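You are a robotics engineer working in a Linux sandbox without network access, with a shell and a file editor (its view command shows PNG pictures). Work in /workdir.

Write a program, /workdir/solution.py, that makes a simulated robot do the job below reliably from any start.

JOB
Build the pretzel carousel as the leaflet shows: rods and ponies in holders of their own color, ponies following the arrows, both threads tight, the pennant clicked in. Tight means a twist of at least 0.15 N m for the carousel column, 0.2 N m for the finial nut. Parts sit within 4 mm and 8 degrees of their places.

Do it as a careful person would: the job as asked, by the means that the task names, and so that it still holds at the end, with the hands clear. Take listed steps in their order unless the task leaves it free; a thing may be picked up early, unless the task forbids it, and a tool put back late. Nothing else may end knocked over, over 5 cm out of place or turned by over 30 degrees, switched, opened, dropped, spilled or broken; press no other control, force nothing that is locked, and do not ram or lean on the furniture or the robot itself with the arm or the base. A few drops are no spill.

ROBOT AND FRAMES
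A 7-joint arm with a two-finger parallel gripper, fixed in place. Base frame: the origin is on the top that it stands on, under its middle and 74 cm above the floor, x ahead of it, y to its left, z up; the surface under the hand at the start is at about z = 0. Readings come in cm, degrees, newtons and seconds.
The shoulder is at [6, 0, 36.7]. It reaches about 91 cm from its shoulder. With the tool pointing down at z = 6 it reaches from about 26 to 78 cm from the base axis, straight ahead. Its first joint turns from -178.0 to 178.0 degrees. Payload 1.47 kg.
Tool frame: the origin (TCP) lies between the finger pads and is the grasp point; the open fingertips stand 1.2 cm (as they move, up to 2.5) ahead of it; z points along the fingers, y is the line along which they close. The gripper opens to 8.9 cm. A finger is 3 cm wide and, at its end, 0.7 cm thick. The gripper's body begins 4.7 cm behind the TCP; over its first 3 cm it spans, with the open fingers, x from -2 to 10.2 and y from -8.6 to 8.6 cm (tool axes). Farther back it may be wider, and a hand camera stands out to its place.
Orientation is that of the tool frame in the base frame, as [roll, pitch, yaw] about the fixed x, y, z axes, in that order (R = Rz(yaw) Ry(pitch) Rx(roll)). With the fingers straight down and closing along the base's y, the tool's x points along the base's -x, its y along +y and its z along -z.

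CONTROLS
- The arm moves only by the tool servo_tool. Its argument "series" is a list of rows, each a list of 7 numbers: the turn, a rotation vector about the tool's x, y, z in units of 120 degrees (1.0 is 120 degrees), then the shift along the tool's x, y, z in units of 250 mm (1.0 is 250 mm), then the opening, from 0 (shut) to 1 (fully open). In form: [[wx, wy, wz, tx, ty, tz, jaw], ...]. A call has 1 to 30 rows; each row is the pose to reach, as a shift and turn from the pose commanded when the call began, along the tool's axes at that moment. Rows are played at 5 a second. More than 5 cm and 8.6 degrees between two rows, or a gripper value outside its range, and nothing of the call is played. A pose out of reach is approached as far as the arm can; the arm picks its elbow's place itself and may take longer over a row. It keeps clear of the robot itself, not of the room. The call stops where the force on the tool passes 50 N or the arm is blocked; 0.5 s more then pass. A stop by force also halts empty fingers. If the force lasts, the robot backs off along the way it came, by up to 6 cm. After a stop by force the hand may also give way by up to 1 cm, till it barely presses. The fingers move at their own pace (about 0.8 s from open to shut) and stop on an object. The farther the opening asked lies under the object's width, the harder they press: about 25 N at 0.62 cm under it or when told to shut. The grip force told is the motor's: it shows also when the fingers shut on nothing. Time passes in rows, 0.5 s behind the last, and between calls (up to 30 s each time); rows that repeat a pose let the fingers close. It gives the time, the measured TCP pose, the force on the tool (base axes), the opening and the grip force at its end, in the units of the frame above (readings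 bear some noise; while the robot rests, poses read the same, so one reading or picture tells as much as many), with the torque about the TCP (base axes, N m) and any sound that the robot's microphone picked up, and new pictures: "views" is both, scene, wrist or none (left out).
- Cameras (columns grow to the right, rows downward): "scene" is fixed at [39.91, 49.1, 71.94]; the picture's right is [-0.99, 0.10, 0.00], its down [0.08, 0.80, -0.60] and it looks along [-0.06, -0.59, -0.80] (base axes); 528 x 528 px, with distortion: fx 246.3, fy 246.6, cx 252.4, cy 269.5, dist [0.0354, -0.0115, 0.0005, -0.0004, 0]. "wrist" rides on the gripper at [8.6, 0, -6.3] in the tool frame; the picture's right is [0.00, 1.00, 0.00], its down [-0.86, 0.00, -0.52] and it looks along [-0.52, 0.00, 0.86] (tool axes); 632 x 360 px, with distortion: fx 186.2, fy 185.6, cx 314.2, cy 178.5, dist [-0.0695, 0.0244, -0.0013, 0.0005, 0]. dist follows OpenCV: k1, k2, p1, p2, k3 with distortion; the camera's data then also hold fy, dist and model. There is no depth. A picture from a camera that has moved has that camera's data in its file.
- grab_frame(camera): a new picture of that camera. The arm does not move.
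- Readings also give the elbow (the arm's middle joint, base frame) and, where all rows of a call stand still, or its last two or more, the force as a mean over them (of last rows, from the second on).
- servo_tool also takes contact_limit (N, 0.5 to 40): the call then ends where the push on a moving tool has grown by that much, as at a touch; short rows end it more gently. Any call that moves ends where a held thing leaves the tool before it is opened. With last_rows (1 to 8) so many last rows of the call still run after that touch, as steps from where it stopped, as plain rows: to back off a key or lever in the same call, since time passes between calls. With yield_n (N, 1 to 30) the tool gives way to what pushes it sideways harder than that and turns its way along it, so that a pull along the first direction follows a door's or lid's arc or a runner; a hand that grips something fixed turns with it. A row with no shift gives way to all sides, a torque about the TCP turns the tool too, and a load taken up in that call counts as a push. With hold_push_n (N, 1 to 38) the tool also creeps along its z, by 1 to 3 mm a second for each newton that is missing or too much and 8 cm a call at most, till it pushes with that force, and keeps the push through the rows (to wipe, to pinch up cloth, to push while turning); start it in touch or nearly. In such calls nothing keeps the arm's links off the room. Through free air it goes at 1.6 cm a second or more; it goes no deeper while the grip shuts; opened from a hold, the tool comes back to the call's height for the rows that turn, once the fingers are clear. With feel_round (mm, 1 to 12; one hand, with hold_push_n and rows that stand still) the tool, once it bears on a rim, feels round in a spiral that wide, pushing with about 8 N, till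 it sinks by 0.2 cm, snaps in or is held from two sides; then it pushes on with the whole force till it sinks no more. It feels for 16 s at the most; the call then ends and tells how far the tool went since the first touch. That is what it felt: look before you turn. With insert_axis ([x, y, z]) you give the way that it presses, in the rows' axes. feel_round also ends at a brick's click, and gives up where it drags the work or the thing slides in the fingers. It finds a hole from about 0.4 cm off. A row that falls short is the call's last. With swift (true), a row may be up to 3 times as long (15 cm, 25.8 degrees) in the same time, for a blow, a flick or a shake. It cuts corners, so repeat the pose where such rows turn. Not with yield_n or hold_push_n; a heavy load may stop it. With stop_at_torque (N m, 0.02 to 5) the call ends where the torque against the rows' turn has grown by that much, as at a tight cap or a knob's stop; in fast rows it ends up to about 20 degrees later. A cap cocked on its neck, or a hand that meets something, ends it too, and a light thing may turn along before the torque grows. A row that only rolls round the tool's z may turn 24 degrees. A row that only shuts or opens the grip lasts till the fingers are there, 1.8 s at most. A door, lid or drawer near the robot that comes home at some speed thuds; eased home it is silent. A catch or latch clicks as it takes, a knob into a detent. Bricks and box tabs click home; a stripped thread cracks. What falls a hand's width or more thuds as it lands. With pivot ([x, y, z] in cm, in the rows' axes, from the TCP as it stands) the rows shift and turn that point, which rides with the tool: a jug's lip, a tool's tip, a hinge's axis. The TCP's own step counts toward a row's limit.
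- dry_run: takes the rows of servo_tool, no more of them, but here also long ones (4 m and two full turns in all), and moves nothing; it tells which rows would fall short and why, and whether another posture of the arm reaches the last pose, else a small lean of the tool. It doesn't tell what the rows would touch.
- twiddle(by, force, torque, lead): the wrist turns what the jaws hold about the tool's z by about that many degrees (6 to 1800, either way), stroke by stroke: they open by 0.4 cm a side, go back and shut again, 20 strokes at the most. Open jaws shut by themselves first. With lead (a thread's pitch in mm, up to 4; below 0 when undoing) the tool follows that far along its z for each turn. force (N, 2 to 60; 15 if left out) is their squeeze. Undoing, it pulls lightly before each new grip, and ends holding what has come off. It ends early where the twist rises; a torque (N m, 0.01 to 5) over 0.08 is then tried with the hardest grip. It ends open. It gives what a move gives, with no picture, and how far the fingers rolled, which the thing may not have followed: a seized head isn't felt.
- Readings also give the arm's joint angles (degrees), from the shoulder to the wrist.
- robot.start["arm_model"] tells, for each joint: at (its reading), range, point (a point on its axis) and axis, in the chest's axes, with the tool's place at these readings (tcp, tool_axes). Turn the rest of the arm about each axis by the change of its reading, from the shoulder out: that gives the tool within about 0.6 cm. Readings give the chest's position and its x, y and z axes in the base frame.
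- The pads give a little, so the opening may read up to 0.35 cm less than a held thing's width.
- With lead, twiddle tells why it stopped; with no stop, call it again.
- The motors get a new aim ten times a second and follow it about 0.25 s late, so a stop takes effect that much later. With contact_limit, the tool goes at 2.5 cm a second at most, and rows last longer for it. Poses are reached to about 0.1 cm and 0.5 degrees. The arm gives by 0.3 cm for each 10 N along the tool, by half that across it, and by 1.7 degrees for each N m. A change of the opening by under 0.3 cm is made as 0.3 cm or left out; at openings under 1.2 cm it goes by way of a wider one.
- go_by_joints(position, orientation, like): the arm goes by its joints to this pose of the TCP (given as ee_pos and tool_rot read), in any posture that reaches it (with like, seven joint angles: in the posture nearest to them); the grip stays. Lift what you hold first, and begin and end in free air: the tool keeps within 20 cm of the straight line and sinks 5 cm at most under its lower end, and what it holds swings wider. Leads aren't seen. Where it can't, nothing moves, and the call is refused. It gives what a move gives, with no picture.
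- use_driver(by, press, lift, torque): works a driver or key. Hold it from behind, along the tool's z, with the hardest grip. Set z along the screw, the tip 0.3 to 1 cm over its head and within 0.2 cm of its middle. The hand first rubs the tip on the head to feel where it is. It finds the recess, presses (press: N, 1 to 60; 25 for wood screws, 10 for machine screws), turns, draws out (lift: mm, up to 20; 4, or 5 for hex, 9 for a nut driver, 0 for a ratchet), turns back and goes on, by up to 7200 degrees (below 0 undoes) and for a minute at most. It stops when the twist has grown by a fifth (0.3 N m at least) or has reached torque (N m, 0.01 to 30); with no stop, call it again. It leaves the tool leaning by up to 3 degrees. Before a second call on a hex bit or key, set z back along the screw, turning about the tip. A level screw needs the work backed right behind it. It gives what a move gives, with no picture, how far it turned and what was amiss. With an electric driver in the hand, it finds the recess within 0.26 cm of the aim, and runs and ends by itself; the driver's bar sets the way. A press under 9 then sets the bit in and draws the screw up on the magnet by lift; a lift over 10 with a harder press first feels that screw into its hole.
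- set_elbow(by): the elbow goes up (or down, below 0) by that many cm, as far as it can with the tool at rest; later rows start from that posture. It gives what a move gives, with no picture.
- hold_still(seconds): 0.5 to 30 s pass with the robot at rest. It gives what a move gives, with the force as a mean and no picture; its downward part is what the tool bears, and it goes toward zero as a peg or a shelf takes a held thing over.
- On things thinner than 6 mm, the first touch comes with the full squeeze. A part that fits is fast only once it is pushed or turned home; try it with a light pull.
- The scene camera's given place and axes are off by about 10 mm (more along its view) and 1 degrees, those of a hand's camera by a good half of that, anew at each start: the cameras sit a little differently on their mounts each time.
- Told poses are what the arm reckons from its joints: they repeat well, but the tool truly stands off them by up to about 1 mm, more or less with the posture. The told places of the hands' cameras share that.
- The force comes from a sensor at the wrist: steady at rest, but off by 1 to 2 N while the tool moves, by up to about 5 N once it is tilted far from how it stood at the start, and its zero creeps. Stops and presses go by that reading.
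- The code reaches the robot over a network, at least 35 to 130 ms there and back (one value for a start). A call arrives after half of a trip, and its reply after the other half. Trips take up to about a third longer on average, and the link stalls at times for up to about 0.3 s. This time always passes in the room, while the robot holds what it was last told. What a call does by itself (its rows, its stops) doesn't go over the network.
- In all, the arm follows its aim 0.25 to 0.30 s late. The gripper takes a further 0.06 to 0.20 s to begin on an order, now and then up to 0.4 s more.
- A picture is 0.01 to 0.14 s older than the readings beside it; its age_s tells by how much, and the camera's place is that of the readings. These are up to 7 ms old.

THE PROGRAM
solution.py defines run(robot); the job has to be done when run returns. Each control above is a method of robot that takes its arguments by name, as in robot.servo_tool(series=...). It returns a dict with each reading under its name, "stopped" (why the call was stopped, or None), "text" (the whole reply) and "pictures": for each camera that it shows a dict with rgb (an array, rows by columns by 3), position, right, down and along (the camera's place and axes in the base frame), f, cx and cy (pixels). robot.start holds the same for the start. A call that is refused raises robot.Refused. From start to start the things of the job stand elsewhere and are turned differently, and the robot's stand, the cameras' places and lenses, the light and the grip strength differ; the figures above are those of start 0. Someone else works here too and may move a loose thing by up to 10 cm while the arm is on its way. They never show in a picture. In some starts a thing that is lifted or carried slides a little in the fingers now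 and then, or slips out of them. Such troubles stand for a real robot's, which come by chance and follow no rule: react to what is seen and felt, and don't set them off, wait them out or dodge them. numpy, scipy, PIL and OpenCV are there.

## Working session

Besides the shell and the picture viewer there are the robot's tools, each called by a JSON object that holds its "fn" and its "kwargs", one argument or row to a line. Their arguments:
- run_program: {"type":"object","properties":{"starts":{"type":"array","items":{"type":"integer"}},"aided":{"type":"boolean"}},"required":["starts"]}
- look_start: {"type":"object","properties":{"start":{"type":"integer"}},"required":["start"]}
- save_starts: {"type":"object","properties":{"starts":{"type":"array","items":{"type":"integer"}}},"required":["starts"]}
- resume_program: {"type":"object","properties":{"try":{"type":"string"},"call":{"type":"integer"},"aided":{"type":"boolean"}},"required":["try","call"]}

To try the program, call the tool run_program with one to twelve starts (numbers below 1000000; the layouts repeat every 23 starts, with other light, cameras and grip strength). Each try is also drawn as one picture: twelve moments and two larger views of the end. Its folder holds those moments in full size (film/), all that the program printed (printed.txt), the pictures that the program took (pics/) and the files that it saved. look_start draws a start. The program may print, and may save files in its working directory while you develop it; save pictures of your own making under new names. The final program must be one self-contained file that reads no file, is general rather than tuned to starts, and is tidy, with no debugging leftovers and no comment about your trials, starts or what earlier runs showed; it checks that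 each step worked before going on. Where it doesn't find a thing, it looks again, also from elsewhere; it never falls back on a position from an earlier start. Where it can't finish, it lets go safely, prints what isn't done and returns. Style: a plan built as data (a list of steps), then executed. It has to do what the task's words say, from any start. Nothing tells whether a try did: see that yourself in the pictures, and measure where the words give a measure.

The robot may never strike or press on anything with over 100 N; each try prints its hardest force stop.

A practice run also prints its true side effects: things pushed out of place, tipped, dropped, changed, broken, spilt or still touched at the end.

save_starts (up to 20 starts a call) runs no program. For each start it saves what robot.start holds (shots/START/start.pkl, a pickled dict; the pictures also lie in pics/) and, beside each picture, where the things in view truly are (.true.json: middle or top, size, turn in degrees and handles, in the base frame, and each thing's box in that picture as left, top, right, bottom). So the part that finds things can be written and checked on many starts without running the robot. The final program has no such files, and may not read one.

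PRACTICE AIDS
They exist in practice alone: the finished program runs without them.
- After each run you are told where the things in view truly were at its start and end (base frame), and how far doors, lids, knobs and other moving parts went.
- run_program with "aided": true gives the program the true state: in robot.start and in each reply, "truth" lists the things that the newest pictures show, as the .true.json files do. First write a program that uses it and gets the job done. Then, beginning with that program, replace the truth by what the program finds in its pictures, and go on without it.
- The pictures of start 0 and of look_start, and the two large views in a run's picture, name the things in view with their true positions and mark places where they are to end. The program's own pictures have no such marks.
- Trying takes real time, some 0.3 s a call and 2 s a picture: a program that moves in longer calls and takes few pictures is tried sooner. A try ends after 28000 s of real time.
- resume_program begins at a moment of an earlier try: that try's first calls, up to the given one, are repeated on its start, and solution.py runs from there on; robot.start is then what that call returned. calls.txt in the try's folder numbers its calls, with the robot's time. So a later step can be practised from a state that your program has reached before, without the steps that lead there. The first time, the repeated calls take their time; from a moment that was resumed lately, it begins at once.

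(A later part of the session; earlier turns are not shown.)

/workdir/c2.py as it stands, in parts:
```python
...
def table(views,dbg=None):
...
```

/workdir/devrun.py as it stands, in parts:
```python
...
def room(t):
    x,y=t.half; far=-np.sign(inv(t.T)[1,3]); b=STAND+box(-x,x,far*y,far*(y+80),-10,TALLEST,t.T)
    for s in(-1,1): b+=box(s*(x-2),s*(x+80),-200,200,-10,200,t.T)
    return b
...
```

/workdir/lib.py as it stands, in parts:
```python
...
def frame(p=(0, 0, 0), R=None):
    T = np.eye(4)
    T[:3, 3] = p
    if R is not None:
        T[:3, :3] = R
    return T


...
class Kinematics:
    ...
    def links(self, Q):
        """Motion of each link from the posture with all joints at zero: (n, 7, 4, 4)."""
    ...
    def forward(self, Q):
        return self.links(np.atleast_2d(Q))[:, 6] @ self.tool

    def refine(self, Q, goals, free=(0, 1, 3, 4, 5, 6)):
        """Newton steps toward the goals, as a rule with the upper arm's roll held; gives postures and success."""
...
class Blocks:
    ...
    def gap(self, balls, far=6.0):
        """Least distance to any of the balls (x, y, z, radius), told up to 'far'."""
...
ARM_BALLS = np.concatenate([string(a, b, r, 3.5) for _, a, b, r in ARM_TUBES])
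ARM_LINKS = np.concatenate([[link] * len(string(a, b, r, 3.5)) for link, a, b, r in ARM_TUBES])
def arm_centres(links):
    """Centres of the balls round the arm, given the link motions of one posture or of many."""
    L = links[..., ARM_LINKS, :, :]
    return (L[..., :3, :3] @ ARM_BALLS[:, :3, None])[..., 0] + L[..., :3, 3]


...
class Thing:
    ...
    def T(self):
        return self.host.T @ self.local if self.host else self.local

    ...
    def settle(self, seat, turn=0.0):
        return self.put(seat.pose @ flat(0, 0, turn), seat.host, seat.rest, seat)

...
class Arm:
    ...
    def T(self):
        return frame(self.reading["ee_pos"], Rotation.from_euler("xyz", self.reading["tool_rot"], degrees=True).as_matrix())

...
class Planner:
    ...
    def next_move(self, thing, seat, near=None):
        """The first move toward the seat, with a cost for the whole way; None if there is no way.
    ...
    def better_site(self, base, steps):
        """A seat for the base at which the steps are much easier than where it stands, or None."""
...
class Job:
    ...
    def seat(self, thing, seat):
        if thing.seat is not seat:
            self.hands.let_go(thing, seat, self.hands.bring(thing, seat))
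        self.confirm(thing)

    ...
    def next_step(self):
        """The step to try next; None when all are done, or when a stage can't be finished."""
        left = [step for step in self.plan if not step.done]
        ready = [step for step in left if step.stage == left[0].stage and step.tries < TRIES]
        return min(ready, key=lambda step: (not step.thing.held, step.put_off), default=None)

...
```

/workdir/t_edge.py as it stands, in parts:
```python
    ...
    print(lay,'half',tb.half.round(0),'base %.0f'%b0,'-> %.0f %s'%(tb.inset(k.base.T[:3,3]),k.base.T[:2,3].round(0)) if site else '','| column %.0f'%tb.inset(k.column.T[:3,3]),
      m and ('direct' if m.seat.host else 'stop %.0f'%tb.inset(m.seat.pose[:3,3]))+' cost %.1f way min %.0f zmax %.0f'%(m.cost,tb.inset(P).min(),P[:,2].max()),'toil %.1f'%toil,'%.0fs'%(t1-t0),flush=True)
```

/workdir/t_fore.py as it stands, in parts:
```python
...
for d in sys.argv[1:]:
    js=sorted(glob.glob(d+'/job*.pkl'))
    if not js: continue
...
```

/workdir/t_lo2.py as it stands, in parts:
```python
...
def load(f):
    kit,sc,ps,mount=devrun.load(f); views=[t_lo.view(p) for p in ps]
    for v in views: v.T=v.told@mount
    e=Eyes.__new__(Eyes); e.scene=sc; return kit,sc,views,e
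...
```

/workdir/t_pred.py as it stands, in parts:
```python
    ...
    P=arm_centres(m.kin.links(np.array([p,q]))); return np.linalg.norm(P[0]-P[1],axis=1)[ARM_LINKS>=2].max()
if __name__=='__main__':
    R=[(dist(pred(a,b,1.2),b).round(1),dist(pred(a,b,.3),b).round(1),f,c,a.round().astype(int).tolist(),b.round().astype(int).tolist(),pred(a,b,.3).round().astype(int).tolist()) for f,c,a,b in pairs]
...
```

```bash
cd /workdir && cat sq.sh; for a in "047:1029 369 378" "051:2317 523 530" "051:2302 366 372" "059:2318 328 334"; do set -- $a; d=runs/${1%%:*}_start${1##*:}; awk -v a=$2 -v b=$3 '$1>=a && $1<=b && $1 ~ /^[0-9]+$/ && $2!="pic"' $d/log.txt | cut -c1-230; echo; done
```

```text
sed -n "$2,$3p" runs/$(echo $1 | sed 's/:/_start/')/log.txt | grep -v "fit base\|pic p\|fit rod rack\|fit pony tray" | sed -E "s/ T \[[^]]*\]//; s/ q \[[^]]*\]//; s/ t [0-9.]+//; s/dq3 -?[0-9]+//; s/\{'contact_limit': ([0-9.]+)\}/c\1/; s/'mean force[^']*',?//; s/, /,/g; s/ +/ /g; s/servo //" | awk '/HELD/{c++; if(c>1) next} !/HELD/{c=0} {print}' | cut -c1-170
369 go_by  dq 1 t 857.8 [20.6, -29.01, 17.8] [-180.0, 15.0, 129.4] F [0.7, 0.1, 0.1] T [-0.01, 0.11, -0.04] w 6.47 q [-12, 4, -61, 141, -158, -25, -41]
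371 servo {'contact_limit': 7.0} n4 d8.90 dq3 73 t 862.2 [20.65, -29.08, 8.94] [-179.9, 14.6, 129.9] F [0.9, 0.1, 0.2] T [-0.01, 0.13, -0.02] w 6.47 q [-94, 15, 12, 151, -112, -5, -100]
373 servo {'contact_limit': 7.0} n2 d1.90 dq3 10 t 863.9 [20.66, -29.13, 7.03] [-179.9, 14.7, 130.4] F [1.1, 0.5, 0.0] T [-0.07, 0.15, -0.04] w 6.47 q [-104, 21, 23, 148, -123, 0, -90]
374 servo {'contact_limit': 4.0} n5 d1.60 dq3 4 t 865.5 [20.65, -29.05, 5.45] [-179.9, 14.7, 130.4] F [0.8, 0.5, 0.1] T [-0.07, 0.12, -0.03] w 6.47 q [-107, 25, 26, 147, -128, 3, -87]
375 servo  n1 d0.00 dq3 1 t 867.0 [20.64, -29.03, 5.44] [-179.6, 15.1, 130.5] F [1.0, 0.5, 0.0] T [-0.07, 0.15, -0.03] w 5.3 q [-108, 25, 28, 147, -129, 4, -85]
376 servo  n3 d1.60 dq3 -3 t 868.2 [20.64, -29.08, 7.04] [-179.6, 15.1, 130.5] F [0.8, 0.4, -0.3] T [-0.06, 0.11, -0.04] w 5.3 q [-105, 21, 24, 148, -125, 1, -88]
377 servo  n2 d0.00 dq3 0 t 869.2 [20.64, -29.08, 7.03] [-179.6, 15.1, 130.5] F [1.0, 0.4, -0.3] T [-0.07, 0.13, -0.05] w 5.3 q [-105, 21, 24, 148, -125, 1, -88]
378 servo  n11 d10.80 dq3 -89 t 872.0 [20.61, -29.08, 17.91] [180.0, 15.0, 130.4] F [1.1, 0.1, 0.1] T [-0.02, 0.15, -0.04] w 5.3 q [-9, 5, -65, 141, -155, -25, -45]
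378 go_by_joints REFUSED it found no way there; nothing moved {'position': [61.6, -14.8, 47.2], 'like': [32.9, -6.0, -47.6, 142.3, -1.3, -34.0, 8.1], 'orientation': [-141.0, -71.7, -53.1]}

523 go_by  dq 0 t 1173.6 [31.43, 12.46, 19.87] [-180.0, 15.0, -176.9] F [-1.1, -1.1, 0.8] T [0.14, -0.12, 0.03] w 5.28 q [60, -7, -20, 148, 156, -29, 57]
525 servo {'contact_limit': 7.0} n5 d9.26 dq3 130 t 1180.2 [31.3, 12.22, 10.61] [178.8, 22.9, -177.4] F [-1.0, -1.2, 0.7] T [0.15, -0.09, 0.06] w 5.28 q [-55, -23, 110, 161, 136, 5, 101]
527 servo {'contact_limit': 7.0} n2 d1.50 dq3 6 t 1183.0 [31.36, 12.24, 9.07] [178.7, 22.9, -177.4] F [-1.1, -1.0, 0.7] T [0.11, -0.11, 0.04] w 5.28 q [-59, -29, 116, 161, 138, 10, 102]
528 servo {'contact_limit': 3.0} n30 d2.90 dq3 3 t 1186.1 [31.41, 12.26, 8.05] [178.7, 22.9, -177.4] F [-0.9, -0.8, 0.8] T [0.12, -0.14, 0.04] w 5.28 q [-61, -32, 119, 160, 140, 13, 102]
529 servo {'contact_limit': 4.0} n21 d1.98 dq3 0 t 1187.3 [31.4, 12.23, 8.04] [178.8, 22.9, -177.4] F [-0.6, -1.2, 1.1] T [0.08, -0.11, 0.04] w 5.28 q [-61, -32, 119, 160, 140, 13, 102]

366 go_by  dq 1 t 847.4 [21.93, 21.94, 19.82] [-179.9, 11.9, -121.1] F [-0.4, -0.3, 0.4] T [-0.02, -0.02, -0.03] w 5.27 q [92, -50, -52, 173, -55, 44, -150]
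368 servo {'contact_limit': 7.0} n5 d9.30 dq3 -29 t 852.3 [21.92, 22.01, 10.47] [178.4, 12.0, -121.6] F [-0.8, -0.8, 0.5] T [0.05, -0.08, -0.02] w 5.27 q [114, -2, -80, 172, -61, -5, -144]
370 servo {'contact_limit': 7.0} n2 d1.50 dq3 -32 t 854.9 [21.92, 22.06, 8.98] [179.0, 12.1, -121.5] F [-0.6, -0.9, 0.2] T [0.06, -0.05, -0.02] w 5.27 q [142, -19, -112, 164, -101, 11, -111]
371 servo {'contact_limit': 3.0} n30 d2.90 dq3 -5 t 860.0 [21.92, 22.09, 7.01] [179.0, 12.1, -121.5] F [-0.6, -0.7, 0.6] T [0.04, -0.06, -0.01] w 5.27 q [146, -29, -118, 162, -110, 19, -106]
372 servo  n1 d0.00 dq3 0 t 861.0 [21.92, 22.09, 7.01] [179.0, 12.1, -121.5] F [-0.8, -0.6, 0.2] T [0.04, -0.08, -0.02] w 6.49 q [146, -29, -118, 162, -111, 19, -106]

328 go_by  dq 4 t 830.4 [31.14, 0.67, 19.9] [179.9, 15.1, 158.1] F [0.4, 0.1, -0.4] T [-0.03, 0.05, -0.02] w 5.29 q [86, -31, -56, 160, 121, -45, 100]
330 servo {'contact_limit': 7.0} n5 d9.33 dq3 -38 t 835.7 [31.22, 0.6, 10.53] [177.8, 14.8, 157.9] F [0.4, 0.0, -0.1] T [0.0, 0.06, -0.01] w 5.29 q [117, -33, -94, 172, 78, -42, 140]
332 servo {'contact_limit': 7.0} n2 d1.50 dq3 -10 t 837.5 [31.12, 0.68, 9.01] [178.2, 14.9, 157.9] F [0.7, 0.0, 0.0] T [0.0, 0.11, -0.01] w 5.29 q [125, -34, -104, 172, 70, -44, 147]
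333 servo {'contact_limit': 3.0} n30 d2.90 dq3 -11 t 842.6 [31.23, 0.7, 6.93] [178.2, 14.9, 157.9] F [0.5, 0.3, 1.2] T [-0.05, 0.1, -0.03] w 5.29 q [132, -41, -115, 172, 61, -49, 151]
334 servo  n1 d0.00 dq3 0 t 843.9 [31.23, 0.7, 6.93] [178.2, 14.9, 157.9] F [0.6, 0.6, -0.1] T [-0.08, 0.08, -0.04] w 6.44 q [132, -41, -115, 172, 61, -49, 151]
```

```bash
cd /workdir && cat > t_asc.py <<'E'
import glob,sys,devrun,time
from lib import *
np.set_printoptions(linewidth=200,suppress=True)
def sv(m,q):
    L=m.kin.links(q[None])[0]; T=L[6]@m.kin.tool; w=(L[:,:3,:3]@m.kin.axes[...,None])[...,0]; o=(L[:,:3,:3]@m.kin.points[...,None])[...,0]+L[:,:3,3]
    return np.linalg.svd(np.c_[np.cross(w,T[:3,3]-o),20*w],compute_uv=False)[-1]
if __name__=='__main__':
  for a in sys.argv[1:]:
    r,c=a.split('@'); d='runs/'+r.replace(':','_start'); f=[f for f in sorted(glob.glob(d+'/job*.pkl')) if int(f[-8:-4])<=int(c)][-1]
    j=devrun.load(f); s=j.next_step(); m=j.motion; t0=time.time(); mv=j.planner.next_move(s.thing,s.seat,j.arm.joints)
    print(a,s,'cost %.1f'%mv.cost,'direct',mv.seat is s.seat,'%.1fs'%(time.time()-t0))
    for st in mv.stances:
        tool,gate,clear=st.path; q=st.posture; out=[q]
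        for p in np.r_[np.linspace(clear[:3,3],gate[:3,3],25),np.linspace(gate[:3,3],tool[:3,3],6)]: q=m.kin.refine([q],frame(p,tool[:3,:3])[None],range(7))[0][0]; out.append(q)
        for q in out[::6] if min(sv(m,q) for q in out)<6 else out[::31]: print('   ',m.kin.forward(q)[0][:3,3].round(1),q.round().astype(int),'sv %.1f'%sv(m,q),'wall %.1f'%j.scene.table.room.gap(np.c_[arm_centres(m.kin.links(q[None]))[0],ARM_BALLS[:,3]][ARM_LINKS>=2],30))
        print()
E
python3 t_asc.py 047:1029@369 047:1034@675 051:2317@523 051:2302@366 059:2318@328
```

```text
047:1029@369 seat the yellow pony cost 9.8 direct False 5.0s
    [ 17.  -24.5  20.2] [-65 -16   1 154  -4  57 -11] sv 11.3 wall 10.9
    [ 17.  -24.5   5.4] [-65  15   0 156  -9  24  -6] sv 6.5 wall 9.4

    [ 20.8 -29.2  20.2] [-62  -4   1 142  -3  57  -9] sv 10.9 wall 10.0
    [ 20.8 -29.2   5.4] [-62  21   0 144  -6  30  -6] sv 8.0 wall 9.3

047:1034@675 seat the yellow pony cost 6.0 direct False 2.7s
    [ 21.8 -17.7  20.2] [-47 -23   1 160  -3  58 -10] sv 11.3 wall 8.8
    [ 21.8 -17.7  17.5] [-47 -18   1 161  -3  51  -9] sv 11.2 wall 10.3
    [ 21.8 -17.7  14.2] [-48 -11   1 163  -4  43  -8] sv 9.9 wall 12.4
    [ 21.8 -17.7  10.9] [-48  -3   1 163  -5  35  -7] sv 8.1 wall 14.9
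    [ 21.8 -17.7   7.6] [-48   6   1 163  -7  27  -5] sv 6.5 wall 14.4
    [ 21.8 -17.7   5.8] [-48  11   0 162  -9  22  -4] sv 5.9 wall 13.6

    [ 21.8 -28.2  20.2] [-59  -6   2 144  -7  56 -18] sv 10.9 wall 11.6
    [ 21.8 -28.2   5.4] [-59  20   0 146 -13  29 -12] sv 7.5 wall 10.0
Traceback (most recent call last):
  File "/workdir/t_asc.py", line 11, in <module>
    print(a,s,'cost %.1f'%mv.cost,'direct',mv.seat is s.seat,'%.1fs'%(time.time()-t0))
                          ^^^^^^^
AttributeError: 'NoneType' object has no attribute 'cost'
```

```bash
cd /workdir && cat > t_sim.py <<'E'
# plans all moves of logged jobs in thought; tells costs, regrips and swing-prone descents
import glob,sys,devrun,time,pickle,os,multiprocessing as mp
import lib
from lib import *
from t_asc import sv
def one(d):
    fs=sorted(glob.glob(d+'/job*.pkl'))
    if not fs: return None
    j=devrun.load(fs[0]); m=j.motion; j.scene.table.room=devrun.room(j.scene.table); t0=time.time(); q=j.arm.joints; out=[]; base=j.kit.base
    if j.arm.guests or base.guests: return None
    m.caution=1.3; site=j.planner.better_site(base,[s for s in j.plan if s.seat]); m.caution=1
    if site: base.settle(site,site.turns[0])
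    left=[s for s in j.plan if s.seat]; off=collections.Counter()
    while left:
        s=min([x for x in left if x.stage==left[0].stage],key=lambda x:off[id(x)]); m.caution=.5 if off[id(s)] else 1
        for _ in range(5):
            mv=j.planner.next_move(s.thing,s.seat,q)
            if not mv: break
            for st in mv.stances:
                tool,gate,clear=st.path; Q=[st.posture]
                for p in np.r_[np.linspace(clear[:3,3],gate[:3,3],15),np.linspace(gate[:3,3],tool[:3,3],8)]: Q.append(m.kin.refine([Q[-1]],frame(p,tool[:3,:3])[None],range(7))[0][0])
                wall=min(j.scene.table.room.gap(np.c_[P,ARM_BALLS[:,3]][ARM_LINKS>=2],30) for P in arm_centres(m.kin.links(np.array(Q))))
                out.append(dict(step=str(s.thing),cost=mv.cost,sv=min(sv(m,x) for x in Q),svtop=sv(m,Q[0]),swing=np.abs(Q[0]-Q[-1])[[0,2]].max(),wall=wall,q=Q[0].round().astype(int),z=clear[2,3],caution=m.caution)); q=st.posture
            s.thing.settle(mv.seat,mv.stances[1].turn)
            if mv.seat is s.seat: break
        if s.thing.seat is s.seat or off[id(s)]:
            if s.thing.seat is not s.seat: out.append(dict(fail=str(s.thing))); s.thing.settle(s.seat,s.seat.turns[0])
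            left=[x for x in left if x is not s]
        else: off[id(s)]+=1
    return d[5:].replace('_start',':'),bool(site),out,time.time()-t0
if __name__=='__main__':
    exec(os.environ.get('SET',''),vars(lib))
    R=[r for r in mp.Pool(2).imap(one,sys.argv[2:]) if r]; pickle.dump(R,open(sys.argv[1],'wb'))
E
cat > t_simshow.py <<'E'
import pickle,sys,numpy as np
for f in sys.argv[1:]:
    R=pickle.load(open(f,'rb')); A=[o for r in R for o in r[2] if 'fail' not in o]
    print(f,len(R),'moves',len(A)//2,'shifts',sum(r[1] for r in R),'fails',[(r[0],o['fail']) for r in R for o in r[2] if 'fail' in o],'lowcaution',sum(o['caution']<1 for o in A)//2,'flips',sum(abs(o['q'][4])>100 for o in A),'sv<4',sum(o['sv']<4 for o in A),'top<4',sum(o['svtop']<4 for o in A),'swing>30',sum(o['swing']>30 for o in A),'wall<5',sum(o['wall']<5 for o in A),'time %.0f'%sum(r[3] for r in R))
    for r in R:
        bad=[o for o in r[2] if 'fail' not in o and o['wall']<12 and (o['sv']<4 or o['swing']>30)]
        if bad: print('  ',r[0],'L%d'%(int(r[0].split(':')[1])%23),' | '.join('%s sv%.1f/%.1f sw%.0f w%.0f q5=%d'%(o['step'].split()[-1],o['svtop'],o['sv'],o['swing'],o['wall'],o['q'][4]) for o in bad[:3]),len(bad))
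E
ls -d runs/0{47,50,51,59,64}_* | tr '\n' ' '; export OMP_NUM_THREADS=1 OPENBLAS_NUM_THREADS=1; (timeout 3000 python3 t_sim.py sim0.pkl $(ls -d runs/0{47,50,51,59,64}_*) && python3 t_simshow.py sim0.pkl)
```

```text
runs/047_start1025 runs/047_start1026 runs/047_start1029 runs/047_start1031 runs/047_start1034 runs/050_start1012 runs/050_start1014 runs/050_start1016 runs/050_start1019 runs/050_start1022 runs/050_start1031 runs/051_start2300 runs/051_start2302 runs/051_start2306 runs/051_start2312 runs/051_start2313 runs/051_start2314 runs/051_start2317 runs/051_start2318 runs/051_start2319 runs/051_start2322 runs/059_start1036 runs/059_start1039 runs/059_start1040 runs/059_start1042 runs/059_start2312 runs/059_start2317 runs/059_start2318 runs/059_start2322 runs/064_start1053 runs/064_start1059 runs/064_start1066 runs/064_start1067 
Still running in the background as job /tmp/bash_jobs.1000/43f30d22e7bb (pid 11288).
```

```bash
cd /workdir && grep -n '^##' runs/064_start1066/log.txt | cut -c1-120; cat runs/061_start1066/printed.txt | head -40
```

```text
42:## prepared [66s]
43:## done: make room round the base [68s]
129:## done: screw on the column [294s]
170:## done: seat the rod guide [345s]
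206:## done: seat the pink rod [384s]
243:## done: seat the pink rod [432s]
279:## done: seat the pink rod [474s]
316:## done: seat the white rod [517s]
353:## done: seat the white rod [565s]
389:## done: seat the white rod [608s]
602:## done: seat the blue pony [665s]
919:## done: seat the yellow pony [752s]
1132:## done: seat the purple pony [812s]
1162:## seat the blue pony: things don't stand as planned [836s]
1221:## seat the blue pony: things don't stand as planned [858s]
1423:## done: seat the blue pony [988s]
1454:## seat the yellow pony: things don't stand as planned [1017s]
1529:## seat the yellow pony: things don't stand as planned [1030s]
1551:## seat the yellow pony: the yellow pony is not where it was [1076s]
1567:## seat the yellow pony: the yellow pony is not where it was [1104s]
1847:## done: seat the yellow pony [1211s]
1936:## seat the purple pony: things don't stand as planned [1249s]
1954:## seat the purple pony: things don't stand as planned [1256s]
1982:## seat the purple pony: the purple pony is not where it was [1307s]
2060:## seat the purple pony: things don't stand as planned [1350s]
2490:## done: seat the purple pony [1486s]
2516:## done: look over the base [1502s]
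2571:## done: seat the canopy [1570s]
2624:## done: screw on the finial nut [1933s]
2672:## done: click in the pennant [2007s]
2697:## done: look over the base [2025s]
2699:## end real 2027s cpu 176s mem 331
done: make room round the base
screw on the column: the column took a twist of only 0.15 N m
done: screw on the column
done: seat the rod guide
done: seat the pink rod
done: seat the pink rod
done: seat the pink rod
done: seat the white rod
done: seat the white rod
done: seat the white rod
done: seat the blue pony
done: seat the yellow pony
done: seat the purple pony
seat the blue pony: things don't stand as planned
seat the blue pony: the blue pony is not where it was
done: seat the blue pony
seat the yellow pony: things don't stand as planned
seat the yellow pony: things don't stand as planned
done: seat the yellow pony
done: seat the purple pony
done: look over the base
done: seat the canopy
done: screw on the finial nut
done: click in the pennant
done: look over the base
```

```bash
cd /workdir && cat src/l_eyes.py
```

```text
# ---------------------------------------------------------------- looking and finding

ON_THE_TABLE = (1, 1, 0, 0, 0, 5)
NEARLY_KNOWN = (0.4, 0.4, 0.1, 0, 0, 2)
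IN_A_HOLDER = (0.25, 0.25, 0.05, 0.2, 0.2, 1.5)
IN_A_ROUND_HOLDER = (0.25, 0.25, 0.05, 0.2, 0.2, 10)
LEANING = (0.2, 0.2, 0.1, 3, 3, 3)
SPINNING = (0.1, 0.1, 0.05, 0, 0, 4)
ANY_WAY = (0.6, 0.6, 0.6, 15, 15, 15)
SLIDING = (0, 0, 0.3, 0, 0, 0)
SLIDING_AND_ROCKING = (0.02, 0.15, 0.3, 4, 0.5, 0)
SLIDING_AND_ROLLING = (0.15, 0.15, 0.4, 4, 5, 0)

# How a thing may have moved in the fingers, the likeliest first: drop, pitch, roll, the spread of the fit and a handicap.
SLIPS = dict.fromkeys((BASE, GUIDE, CANOPY, NUT), [(drop, 0, 0, SLIDING, 0.1 * bool(drop)) for drop in (0, 0.5, 1, -0.5)])
SLIPS[PONY] = [(drop, pitch, 0, SLIDING_AND_ROCKING, 0.1 * bool(drop or pitch))
               for drop, pitch in itertools.product((0, 0.5, -0.6), (0, 6, 12, 18))]
SLIPS[PONY] += [(drop, pitch, roll, SLIDING_AND_ROLLING, 0.18)
                for roll, drop, pitch in itertools.product((0, 12, -12, 25, -25, 38, -38), (0, 0.6, -0.9), (0, 10))]
WIDE_SEARCH = (9, 7, 4, 2.5, 1.5)

# Rounds of a search: the sides to look from (none: all over the table), the distance and the lean of the camera,
# how many of the earlier views are kept, how far the search reaches and how convincing its result has to be.
SEARCH_ROUNDS = [((-120, 0, 120), 28, -5, 0, 20, 0.7), ((-60, 60, 180), 21, -15, 3, 30, 0.55),
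                 ((), 38, 0, 0, 200, 0.7), ((-135, -45, 45, 135), 22, -15, 0, 15, 0.45)]
PONY_HEAD = [(1.3, 0, 4.9), (1.6, 0, 5.3), (2.0, 0, 5.0), (1.0, 0, 4.8)]
ARROW_BARBS = [(0.2, -0.32, 0), (0.2, 0.32, 0), (0.35, -0.25, 0), (0.35, 0.25, 0)]


def least_match(thing):
    """The share of a thing's outline that has to lie on edges; the holders have many faint ones."""
    return 0.3 if thing.shape in CARRIERS else 0.42


class Eyes:
    """Takes pictures with the hand's camera and keeps the scene in step with them."""

    def __init__(self, mover):
        self.mover, self.arm, self.motion, self.scene = mover, mover.arm, mover.motion, mover.scene
        self.mount = np.eye(4)

    def look(self):
        return View(self.arm.picture(), self.mount, hand_blocks(self.arm.width).moved(self.arm.T), bulk(self.arm.guests))

    def views_of(self, target, distance, side=None, lean=-31):
        """A picture of a point from a free place near the wished one, in a list that is empty where there is none."""
        load = bulk(self.arm.guests).moved(inv(self.arm.T))
        aims = [CAMERA_PLACE + distance * (CAMERA_LOOK + (0, aside, 0)) / math.hypot(1, aside) for aside in (0, 0.9, -0.9)]
        aims = aims[1:] if load.hides(CAMERA_PLACE, np.array(aims[:1]), 0.2)[0] else aims[:1]
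        choices = list(itertools.product(range(0, 360, 20), (-60, -45, -31, -15, 0, 15), aims))
        goals = [hand_pose(target, s, t) @ frame(-aim) for s, t, aim in choices]
        options = [(0.5 * strain + abs(t - lean) / 15 + norm(q - self.arm.joints) / 80
                    + (0 if side is None else abs(wrap(s - side)) / 15), goal, q)
                   for (s, t, _), goal, postures in zip(choices, goals, self.motion.postures(goals))
                   for strain, q in postures]
        hiders = STAND + bulk(thing for thing in self.scene.others() if thing.shape is LEAFLET)
        places = ((goal, q) for _, goal, q in sorted(options, key=first)
                  if not hiders.hides(apply(goal, CAMERA_PLACE), target[None])[0])
        return [self.look()] if self.mover.go_to_any(places) else []

    def face(self, thing):
        """A picture of a thing from low down on its outer side, which shows best how it sits."""
        side = heading((thing.T - thing.root().T)[:3, 3])
        return self.views_of(thing.middle(), 24, side, 15) or [self.look()]

    def survey(self, columns, rows, distance):
        """Pictures that together cover the table."""
        shoulder = self.motion.kin.shoulder * (1, 1, 0)
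        spots = [apply(self.scene.table.T, (x, y, 0)) - shoulder for x in columns for y in rows]
        spots = [shoulder + d * np.clip(norm(d), 28, 68) / norm(d) for d in spots]
        views = []
        while spots:
            spots.sort(key=lambda spot: -norm(spot - self.arm.T[:3, 3]))
            views += self.views_of(spots.pop(), distance)
        return views

    def chart(self, views):
        return Chart(self.scene.table, views, STAND + bulk(t for t in self.scene.others() if t.shape is LEAFLET))

    def taken(self, thing):
        return cylinder(11, 0, 8) + bulk(self.scene.others(thing.family()))

    def find(self, thing, chart):
        """Puts a thing where the chart's views show it best; tells whether its colours and its outline bear that out."""
        results, rest = [], thing.rest
        for score, pose in chart.search(thing, rest, self.taken(thing)):
            fit = Fit(thing.put(pose), self.scene, ON_THE_TABLE)
            adjust([fit], chart.views, WIDE_SEARCH)
            results.append((score * fit.match, score > 0.5 and fit.match > least_match(thing), thing.T))
        _, there, pose = max(results, key=first)
        thing.put(pose, rest=rest)
        return there

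    def sees(self, thing, views, spread, least=0.42, focus=None):
        """Fits a thing to the views; tells whether it is there, or gives None where too little of it would show."""
        before, fit = thing.local, Fit(thing, self.scene, spread, focus=focus)
        adjust([fit], views, (6, 4, 2.5, 1.5))
        there, shows = bool(fit.match > least), fit.count >= (40 if thing.shape in CARRIERS else 12)
        if thing.colour:
            there &= bool(agreement(*thing.painted(thing.shape.spots)[0], views, fit.hiders) > 0.2)
        thing.local = shifted(thing.local, (before - thing.local)[2, 3] * UP) if there and shows else before
        return there if shows else None

    def sits(self, thing, views, least=0.55):
        """Whether the views plainly show a thing where it was put; None where too little of it would show."""
        with in_thought([thing]):
            return self.sees(thing, views, LEANING, least)

    def pick_out(self, thing, views, spread):
        """A slim outline may catch on the wrong side of its thing: moves it aside where the fit is clearly better from there."""
        def outcome(aside):
            thing.local = shifted(before, aside * across)
            return self.conviction(thing, views, spread) - 0.15 * bool(aside)

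        before, across = thing.local, views[0].T[:3, 0] @ thing.host.T[:3, :3]
        thing.local = shifted(before, max((0, 0.45, -0.45), key=outcome) * across)

    def track(self, thing, views, focus=None):
        """Keeps a thing's pose in step with the views."""
        thing = thing.root() if thing.fast else thing
        stands = thing.host and thing.rest == "upright"
        spread = (IN_A_ROUND_HOLDER if thing.seat.turns is ROUND else IN_A_HOLDER) if stands else NEARLY_KNOWN
        if stands and thing.shape in SLIM:
            self.pick_out(thing, views, spread)
        if self.sees(thing, views, spread, least_match(thing), focus) is False:
            raise Missing(thing)

    def track_in_hand(self, thing, views):
        """Notes how the held thing has slid in the fingers, and how a pony has turned. Slim things show too little
        of that, and so does a thing that is seen end on."""
        start, waist = thing.T, frame((0, 0, 3.3))
        about = frame((start @ waist)[:3, 3], rot("z", heading(self.arm.T[:3, 1]) - 90))
        results, sight = [(0.35, start)], apply(inv(start @ waist), views[0].eye)
        for drop, pitch, roll, spread, handicap in SLIPS.get(thing.shape, ())[:None if norm(sight[:2]) > 1.5 else 1]:
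            turned = start @ waist @ frame(R=rot("y", -pitch) @ rot("x", roll)) @ inv(waist)
            thing.local = inv(self.arm.T) @ shifted(turned, -drop * UP)
            fit = Fit(thing, self.scene, spread, about)
            adjust([fit], views, (4, 2.5, 1.5))
            results.append((fit.match - handicap - (fit.count < 12), thing.T))
            if max(results, key=first)[0] > 0.85 - handicap:
                break
        T = max(results, key=first)[1]
        slid = ((start - T) @ waist)[2, 3]
        thing.local = inv(self.arm.T) @ shifted(T, slid * (abs(slid) < 0.35) * UP)

    def hole_offset(self, seat, views):
        """How far the hole in a seat's guide stands to the side of the seat."""
        if not seat.guide:
            return np.zeros(3)
        self.sees(seat.guide, views, SPINNING)
        return min(apply(seat.guide.T, GUIDE_HOLES) - seat_pose(seat)[:3, 3], key=norm) * (1, 1, 0)

    def conviction(self, thing, views, spread):
        """Fits a thing to the views; tells how well its outline and its colours then agree with them, from 0 to 1."""
        fit = Fit(thing, self.scene, spread)
        adjust([fit], views, (6, 4, 3, 2, 1.5))
        colours = [agreement(colour, P, views, fit.hiders) for colour, P in thing.painted(thing.shape.body + thing.marks)]
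        return fit.match * fit.count / (fit.count + 15) * min(1, 0.3 + np.mean(colours))

    def guesses(self, thing, views, seats, spot, reach):
        """Poses that a thing may have within reach of a spot, each with the spread of its fit and a weight."""
        last, shape, chart = thing.T, thing.shape, self.chart(views)
        for seat in (seat for seat in seats if norm(seat_pose(seat)[:3, 3] - spot) < reach + 10):
            turns = seat.turns if len(seat.turns) < 3 else range(0, 360 // len(shape.turns), 20)
            yield from ((seat_pose(seat, turn), LEANING, 1.1) for turn in turns)
        for rest in shape.rests:
            for _, pose in chart.search(thing.put(last), rest, self.taken(thing), spot, reach):
                yield pose, ON_THE_TABLE, 0.85 if shape in CARRIERS and turn_between(pose, last) > 90 else 1.1
        yield last, ON_THE_TABLE if shape in CARRIERS else ANY_WAY, 1.0
        if shape not in CARRIERS:
            places = chart.places[::2, ::2].reshape(-1, 3)
            places = places[np.linalg.norm((places - spot)[:, :2], axis=1) < reach]
            places, around = np.concatenate([places + z * UP for z in np.arange(0.5, 18)]), self.scene.others([thing])
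            places = places[np.abs((self.scene.table.top + bulk(around)).nearest(places) - 2) < 2.5]
            for pose in tumbled_poses(thing, views, [other for other in around if other.shape not in CARRIERS], places):
                yield pose, ANY_WAY, 1.0

    def likeliest(self, thing, views, seats, spot, reach):
        """The most convincing pose of a thing, with its conviction."""
        with in_thought([thing]):
            return max(((weight * self.conviction(thing.put(pose), views, spread), thing.T)
                        for pose, spread, weight in self.guesses(thing, views, seats, spot, reach)), key=first)

    def locate(self, thing, seats):
        """Looks for a thing that may have moved, going on from the likeliest place so far till it is convincing."""
        seats = self.scene.vacant([seat for seat in (*seats, *thing.berths) if seat], thing)
        if thing.held:
            below, fall = self.scene.obstacles(), (shifted(thing.T, -z * UP) for z in np.arange(0, thing.T[2, 3] + 10, 0.5))
            thing.put(next((T for T in fall if below.gap(moved_balls(T, thing.shape.balls)) < 0.3), thing.T), rest=thing.rest)
        spot, views, best = thing.middle(), [], (0, None)
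        for sides, distance, lean, kept, reach, enough in SEARCH_ROUNDS:
            views = views[:kept]
            for side in heading(spot - self.motion.kin.shoulder) + np.array(sides):
                views += self.views_of(spot, distance + 6 * (thing.shape in CARRIERS), side, lean)
            views += [] if sides else self.survey((-45, -15, 15, 45), (-18, 18), distance)
            found = self.likeliest(thing, views, seats, spot, reach) if len(views) > 1 else (0, None)
            best = max(best, found, key=first)
            if best[0] > enough:
                return thing.lay(best[1], seats)
            if best[0] > 0.3 or (found[0] and not sides):
                spot = apply((best if sides else found)[1], thing.shape.balls[:, :3]).mean(axis=0)
        raise Missing(thing)

    def take_stock(self, kit):
        """Finds every thing of the kit, looking again from other places while one is missing."""
        self.arm.slide(shifted(self.arm.T, max(0, TALLEST + 8 - self.arm.T[2, 3]) * UP))
        views = []
        for columns, rows, distance in (((-33, 0, 33), (-15, 15), 46), ((-45, -15, 15, 45), (-25, 0, 25), 50)):
            views += self.survey(columns, rows, distance)
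            self.scene.table, self.scene.things, missing = Table(views), [], []
            chart = self.chart(views)
            self.find(kit.base, chart)
            self.mount = adjust([Fit(kit.base, self.scene, ON_THE_TABLE)], views, WIDE_SEARCH, self.mount)
            chart = self.chart(views)
            for thing in kit.loose:
                if not self.find(thing, chart):
                    missing.append(thing)
                    continue
                self.scene.things += thing.family()
                chart = self.chart(views) if thing is kit.leaflet else chart
            if not missing:
                break
        if set(missing) - {kit.peg_block}:
            raise Trouble("not found: " + ", ".join(map(str, missing)))
        self.scene.explored = True
        return views

    def study(self, kit, views):
        """Looks closely at the holders, so as to settle the camera's mount, all colours and all directions."""
        shoulder, close = self.motion.kin.shoulder, []
        for turn in (0, 40):
            outward = heading(kit.base.T[:3, 3] - shoulder)
            wishes = [(kit.base, (0, 0, BASE_TOP), 26, outward + s, -10) for s in (-120, -40, 40, 120)]
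            wishes += [(kit.tray, (0, 0, 4), 27, yaw_of(kit.tray.T) + s, 10) for s in (-90, 90)]
            wishes += [(kit.rack, (0, 11.8, 4), 20, yaw_of(kit.rack.T) + 90, 0)]
            for thing, point, distance, side, lean in wishes:
                close += self.views_of(apply(thing.T, point), distance, side + turn, lean)
            self.mount = adjust([Fit(thing, self.scene, ON_THE_TABLE) for thing in (kit.base, kit.guide, kit.canopy)],
                                views + close, (4, 2.5, 1.5, 1.5), self.mount)
            adjust([Fit(thing, self.scene, ON_THE_TABLE) for thing in self.scene.things if not thing.host], views + close)
            if close and self.read_colours(kit, views + close) & self.read_directions(kit, close):
                return
        raise Trouble("the colours or directions of the parts can't be made out")

    def read_colours(self, kit, views):
        """Names the colours of parts and holders; tells whether there is a holder for each part."""
        def colour_of(thing, P, colours):
            hiders = STAND + bulk(self.scene.others([thing]))
            return max(colours, key=lambda colour: agreement(colour, apply(thing.T, P), views, hiders))

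        for part, colours in [(rod, ROD_COLOURS) for rod in kit.rods] + [(pony, PONY_COLOURS) for pony in kit.ponies]:
            part.colour = colour_of(part, part.shape.spots[0][1], colours)
        rims = [(apply(T, CUP_RIM), ROD_COLOURS) for T in CUPS] + [(apply(T, SLOT_RIM), PONY_COLOURS) for T in SLOTS]
        kit.base.marks = [(colour_of(kit.base, P, colours), P) for P, colours in rims]
        return sorted(part.colour for part in kit.rods + kit.ponies) == sorted(colour for colour, _ in kit.base.marks)

    def read_directions(self, kit, views):
        """Makes out which way the arrows, the ponies and the pennant point; tells whether all of it was plain."""
        half_turn = flat(0, 0, 180)
        lightness = [tones_at(np.concatenate([apply(kit.base.T @ T @ turn, ARROW_BARBS) for T in ARROWS]), views, STAND)[:, 2]
                     for turn in (np.eye(4), half_turn)]
        margins = [np.mean(lightness[0]) - np.mean(lightness[1])]
        kit.ride = 0 if margins[0] > 0 else 180
        for pony in kit.ponies:
            hiders = STAND + bulk(self.scene.others([pony]))
            ahead, behind = (agreement(pony.colour, apply(T, PONY_HEAD), views, hiders) for T in (pony.T, pony.T @ half_turn))
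            pony.local = pony.local if ahead > behind else pony.local @ half_turn
            margins.append(ahead - behind)
        pennant = kit.pennant
        hiders = STAND + bulk(self.scene.others([pennant, kit.rack]))
        cloth = apply(PENNANT_SAG, pennant.shape.spots[0][1])
        flags = {yaw: agreement("green", apply(seat_pose(pennant.seat, yaw), cloth), views, hiders)
                 for yaw in range(0, 360, 10)}
        yaw = max(flags, key=flags.get)
        pennant.local = pennant.seat.pose @ flat(0, 0, yaw) @ PENNANT_SAG
        return min(np.abs(margins)) > 0.08
```

```bash
cd /workdir && sed -n '1133,1300p' runs/064_start1066/log.txt | grep -v "pic p" | sed -E "s/ T \[[^]]*\]//; s/ F \[[^]]*\]//; s/ t [0-9.]+//; s/dq3 -?[0-9]+//; s/\{'contact_limit': ([0-9.]+)\}/c\1/; s/, /,/g; s/ +/ /g" | awk '/HELD/{c++; if(c>1) next} !/HELD/{c=0} {print}' | cut -c1-150 | head -90
```

```text
351 servo n1 d0.00 [36.69,29.99,19.87] [178.2,14.7,121.0] w 2.01 q [42,6,9,133,-21,46,-56]
352 go_by dq 1 like(17.3,54.0,0.3,59.1,-2.1,52.0,6.9) [77.77,22.01,21.5] [-179.9,-14.9,11.8] w 2.01 q [18,54,-1,59,-1,52,6]
 fit blue pony n70 m0.99 [-0.02 0.04 0. ] [-0. -0. 0.] | err [ 0.08 -0.07] z0 1.0/1.0 tilt 0 dyaw -0.3
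354 servo c7.0 n5 d11.30 [77.71,22.09,10.2] [-180.0,-14.9,11.9] w 2.01 q [18,64,-1,60,-1,41,6]
 fit blue pony n56 m0.84 [ 0.12 -0.01 -0. ] [ 0. 0. -0.1] | err [ 0.2 -0.08] z0 1.0/1.0 tilt 0 dyaw -0.4
356 servo c7.0 n2 d1.90 [77.8,22.09,8.27] [180.0,-14.9,11.4] w 2.01 q [18,67,-1,58,-1,40,7]
357 servo c4.0 n5 d1.60 [77.83,22.08,6.72] [180.0,-14.9,11.4] w 2.01 q [18,69,-1,57,-1,39,7]
358 servo n1 d0.00 [77.83,22.08,6.72] [-179.9,-14.9,11.4] w 0.81 q [18,69,-1,57,-1,39,7]
359 servo n3 d1.60 [77.8,22.08,8.31] [180.0,-14.9,11.4] w 0.81 q [18,66,-1,59,-1,40,7]
360 servo n2 d0.00 [77.82,22.07,8.31] [180.0,-14.9,11.4] w 0.81 q [18,67,-1,58,-1,40,7]
361 servo n13 d13.20 [77.75,22.04,21.5] [180.0,-14.9,11.4] w 0.81 q [18,54,-1,59,-1,52,7]
362 go_by dq 0 like(17.4,34.3,0.9,93.0,-3.5,37.9,8.9) [69.3,20.31,21.48] [180.0,-15.0,11.4] w 0.81 q [17,34,1,93,-4,38,9]
 fit blue pony HELD n28 m0.68 [-0. 0.09 -0.05] [1.2 0. 0. ] | err [ 0.19 -0.01] z0 15.7/15.8 tilt 0 dyaw 0.4
 fit pony tray n292 m0.77 [0.05 0.16 0.1 ] [-0. -0. -0.2] 
## seat the blue pony: things don't stand as planned [836s]
364 servo n2 d0.00 [69.32,20.32,21.47] [-179.9,-14.9,11.4] w 0.81 q [17,34,1,93,-4,38,9]
365 go_by dq 0 like(17.7,43.7,-0.1,72.2,1.0,61.0,6.0) [69.97,20.52,22.0] [-178.9,-3.1,11.3] w 0.81 q [17,44,0,72,1,61,6]
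 fit blue pony HELD n24 m0.50 [ 0. -0.02 0.03] [0.3 0. 0. ] | err [ 0.16 -0.04] z0 15.9/15.8 tilt 12 dyaw -0.4
 fit pony tray n339 m0.75 [ 0.07 -0.13 0.09] [-0. -0. 0.] 
367 servo c7.0 n5 d11.98 [69.99,20.51,9.95] [-179.9,-2.9,11.4] w 0.81 q [18,54,0,75,0,48,7]
 fit blue pony HELD n25 m0.72 [0. 0.05 0.04] [ 0.4 0. -0. ] | err [ 0.19 -0.04] z0 4.5/3.8 tilt 12 dyaw 0.6
 fit pony tray n274 m0.71 [-0.07 -0. 0.18] [-0. 0. 0.2] 
369 servo c7.0 n2 d1.90 [69.95,20.52,8.12] [-179.9,-2.9,11.4] w 0.81 q [18,56,0,74,0,47,7]
370 servo c3.0 n28 d2.60 [69.95,20.52,7.63] [-179.9,-2.9,11.4] w 0.81 q [18,57,0,74,0,46,7]
 ['stopped in row 8: TOUCH']
371 servo c4.0 n23 d2.13 [69.99,20.54,7.62] [-179.9,-2.9,11.4] w 0.81 q [18,57,0,74,0,46,7]
 ['stopped in row 5: TOUCH']
 fit blue pony HELD n25 m0.76 [0. 0.02 0.07] [0.3 0. 0. ] | err [ 0.19 -0.13] z0 2.2/1.4 tilt 12 dyaw 0.6
 fit pony tray n228 m0.67 [ 0.01 -0.01 0.19] [-0. 0. -0.2] 
373 servo n2 d0.50 [69.93,20.53,8.03] [-179.9,-2.9,11.4] w 0.81 q [18,56,0,74,0,47,7]
 fit blue pony HELD n26 m0.69 [0. 0.01 0.06] [ 0. 0. -0.] | err [ 0.13 -0.05] z0 2.6/1.8 tilt 12 dyaw 0.6
 fit pony tray n235 m0.60 [0.14 0.02 0.22] [-0. 0. -0.] 
## seat the blue pony: things don't stand as planned [858s]
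375 servo n2 d0.07 [69.93,20.52,8.12] [-179.9,-2.9,11.4] w 0.81 q [18,56,0,74,0,47,7]
376 servo n13 d13.88 [69.88,20.54,21.97] [-179.9,-3.0,11.4] w 0.81 q [18,44,0,72,0,61,7]
377 go_by dq 0 like(11.3,26.1,0.0,123.5,-6.8,54.9,43.7) [44.06,5.66,9.59] [159.9,15.1,-30.3] w 0.81 q [12,26,0,123,-6,55,44]
378 servo c3.0 n25 d9.55 [44.1,5.67,5.19] [159.8,15.2,-30.2] w 0.81 q [12,33,-1,122,-7,50,44]
 ['stopped in row 13: TOUCH']
379 servo n2 d0.15 [44.05,5.68,5.33] [159.9,15.1,-30.2] w 0.81 q [12,32,-1,122,-7,50,44]
380 servo n1 d0.00 [44.05,5.68,5.32] [159.9,15.1,-30.2] w 2.05 q [12,32,-1,122,-7,50,44]
381 servo n7 d6.25 [43.98,5.65,11.62] [159.9,15.1,-30.2] w 2.05 q [12,23,-1,124,-6,58,43]
382 go_by dq 2 like(0.4,-13.6,0.0,152.5,-0.0,41.1,120.4) [40.17,0.24,21.03] [-179.9,0.1,-120.3] w 2.05 q [2,-14,-2,153,-1,41,121]
384 go_by dq 1 like(7.0,2.9,0.0,134.5,-0.0,42.5,7.0) [48.89,5.31,21.04] [180.0,0.0,0.0] w 2.05 q [8,3,-1,134,0,43,7]
386 go_by dq 0 like(16.8,-10.6,0.0,149.7,-0.0,41.0,-103.2) [40.13,10.32,21.06] [-180.0,0.1,120.2] w 2.05 q [16,-11,0,150,0,41,-103]
 locate blue pony 3 conv 0.72 tilt 90 | at [44.0,7.2,0.4] err [ 0.24 -0.03 -0. ] tilt 90
388 servo n1 d0.00 [40.16,10.32,21.06] [-179.9,0.1,120.1] w 6.45 q [16,-11,0,150,0,41,-103]
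389 go_by dq 1 like(10.3,3.4,0.6,139.2,-0.8,42.3,-5.0) [44.71,7.31,17.87] [179.9,5.1,16.5] w 6.45 q [10,4,2,139,-1,42,-5]
 fit blue pony n84 m0.83 [-0.02 -0.06 -0.01] [ 0. -0. -0.2] | err [ 0.23 -0.1 ] z0 0.4/0.0 tilt 90 dyaw 0.3
391 servo c7.0 n5 d11.90 [44.66,7.22,5.99] [179.9,5.1,16.6] w 6.45 q [10,23,1,140,-2,22,-4]
 fit blue pony n81 m0.75 [-0.07 -0.02 -0.04] [ 0. -0. 0.6] | err [ 0.15 -0.09] z0 0.4/0.0 tilt 90 dyaw 1.0
393 servo c7.0 n2 d2.50 [44.59,7.22,3.49] [179.9,5.0,17.1] w 6.45 q [10,28,1,139,-3,18,-4]
394 servo c4.0 n4 d1.00 [44.59,7.23,2.51] [179.9,5.0,17.1] w 6.45 q [10,30,0,138,-3,17,-4]
395 servo n1 d0.00 [44.62,7.24,2.53] [179.9,5.0,17.1] w 5.27 q [10,30,0,138,-3,17,-4]
396 servo n2 d1.00 [44.57,7.21,3.51] [179.9,5.0,17.1] w 5.27 q [10,28,1,139,-3,18,-4]
397 servo n14 d14.40 [44.69,7.34,17.92] [179.9,5.0,17.1] w 5.27 q [9,3,2,139,-1,42,-5]
398 go_by dq 1 like(16.8,25.8,1.2,106.8,-7.1,48.9,-69.4) [58.76,15.4,18.42] [-179.9,5.1,92.1] w 5.27 q [16,26,2,107,-8,49,-69]
 fit blue pony HELD n77 m0.52 [ 0. 0.17 -0.08] [-2.5 0.2 0. ] | err [ 0.24 -0.08] z0 16.2/15.9 tilt 90 dyaw -1.9
```

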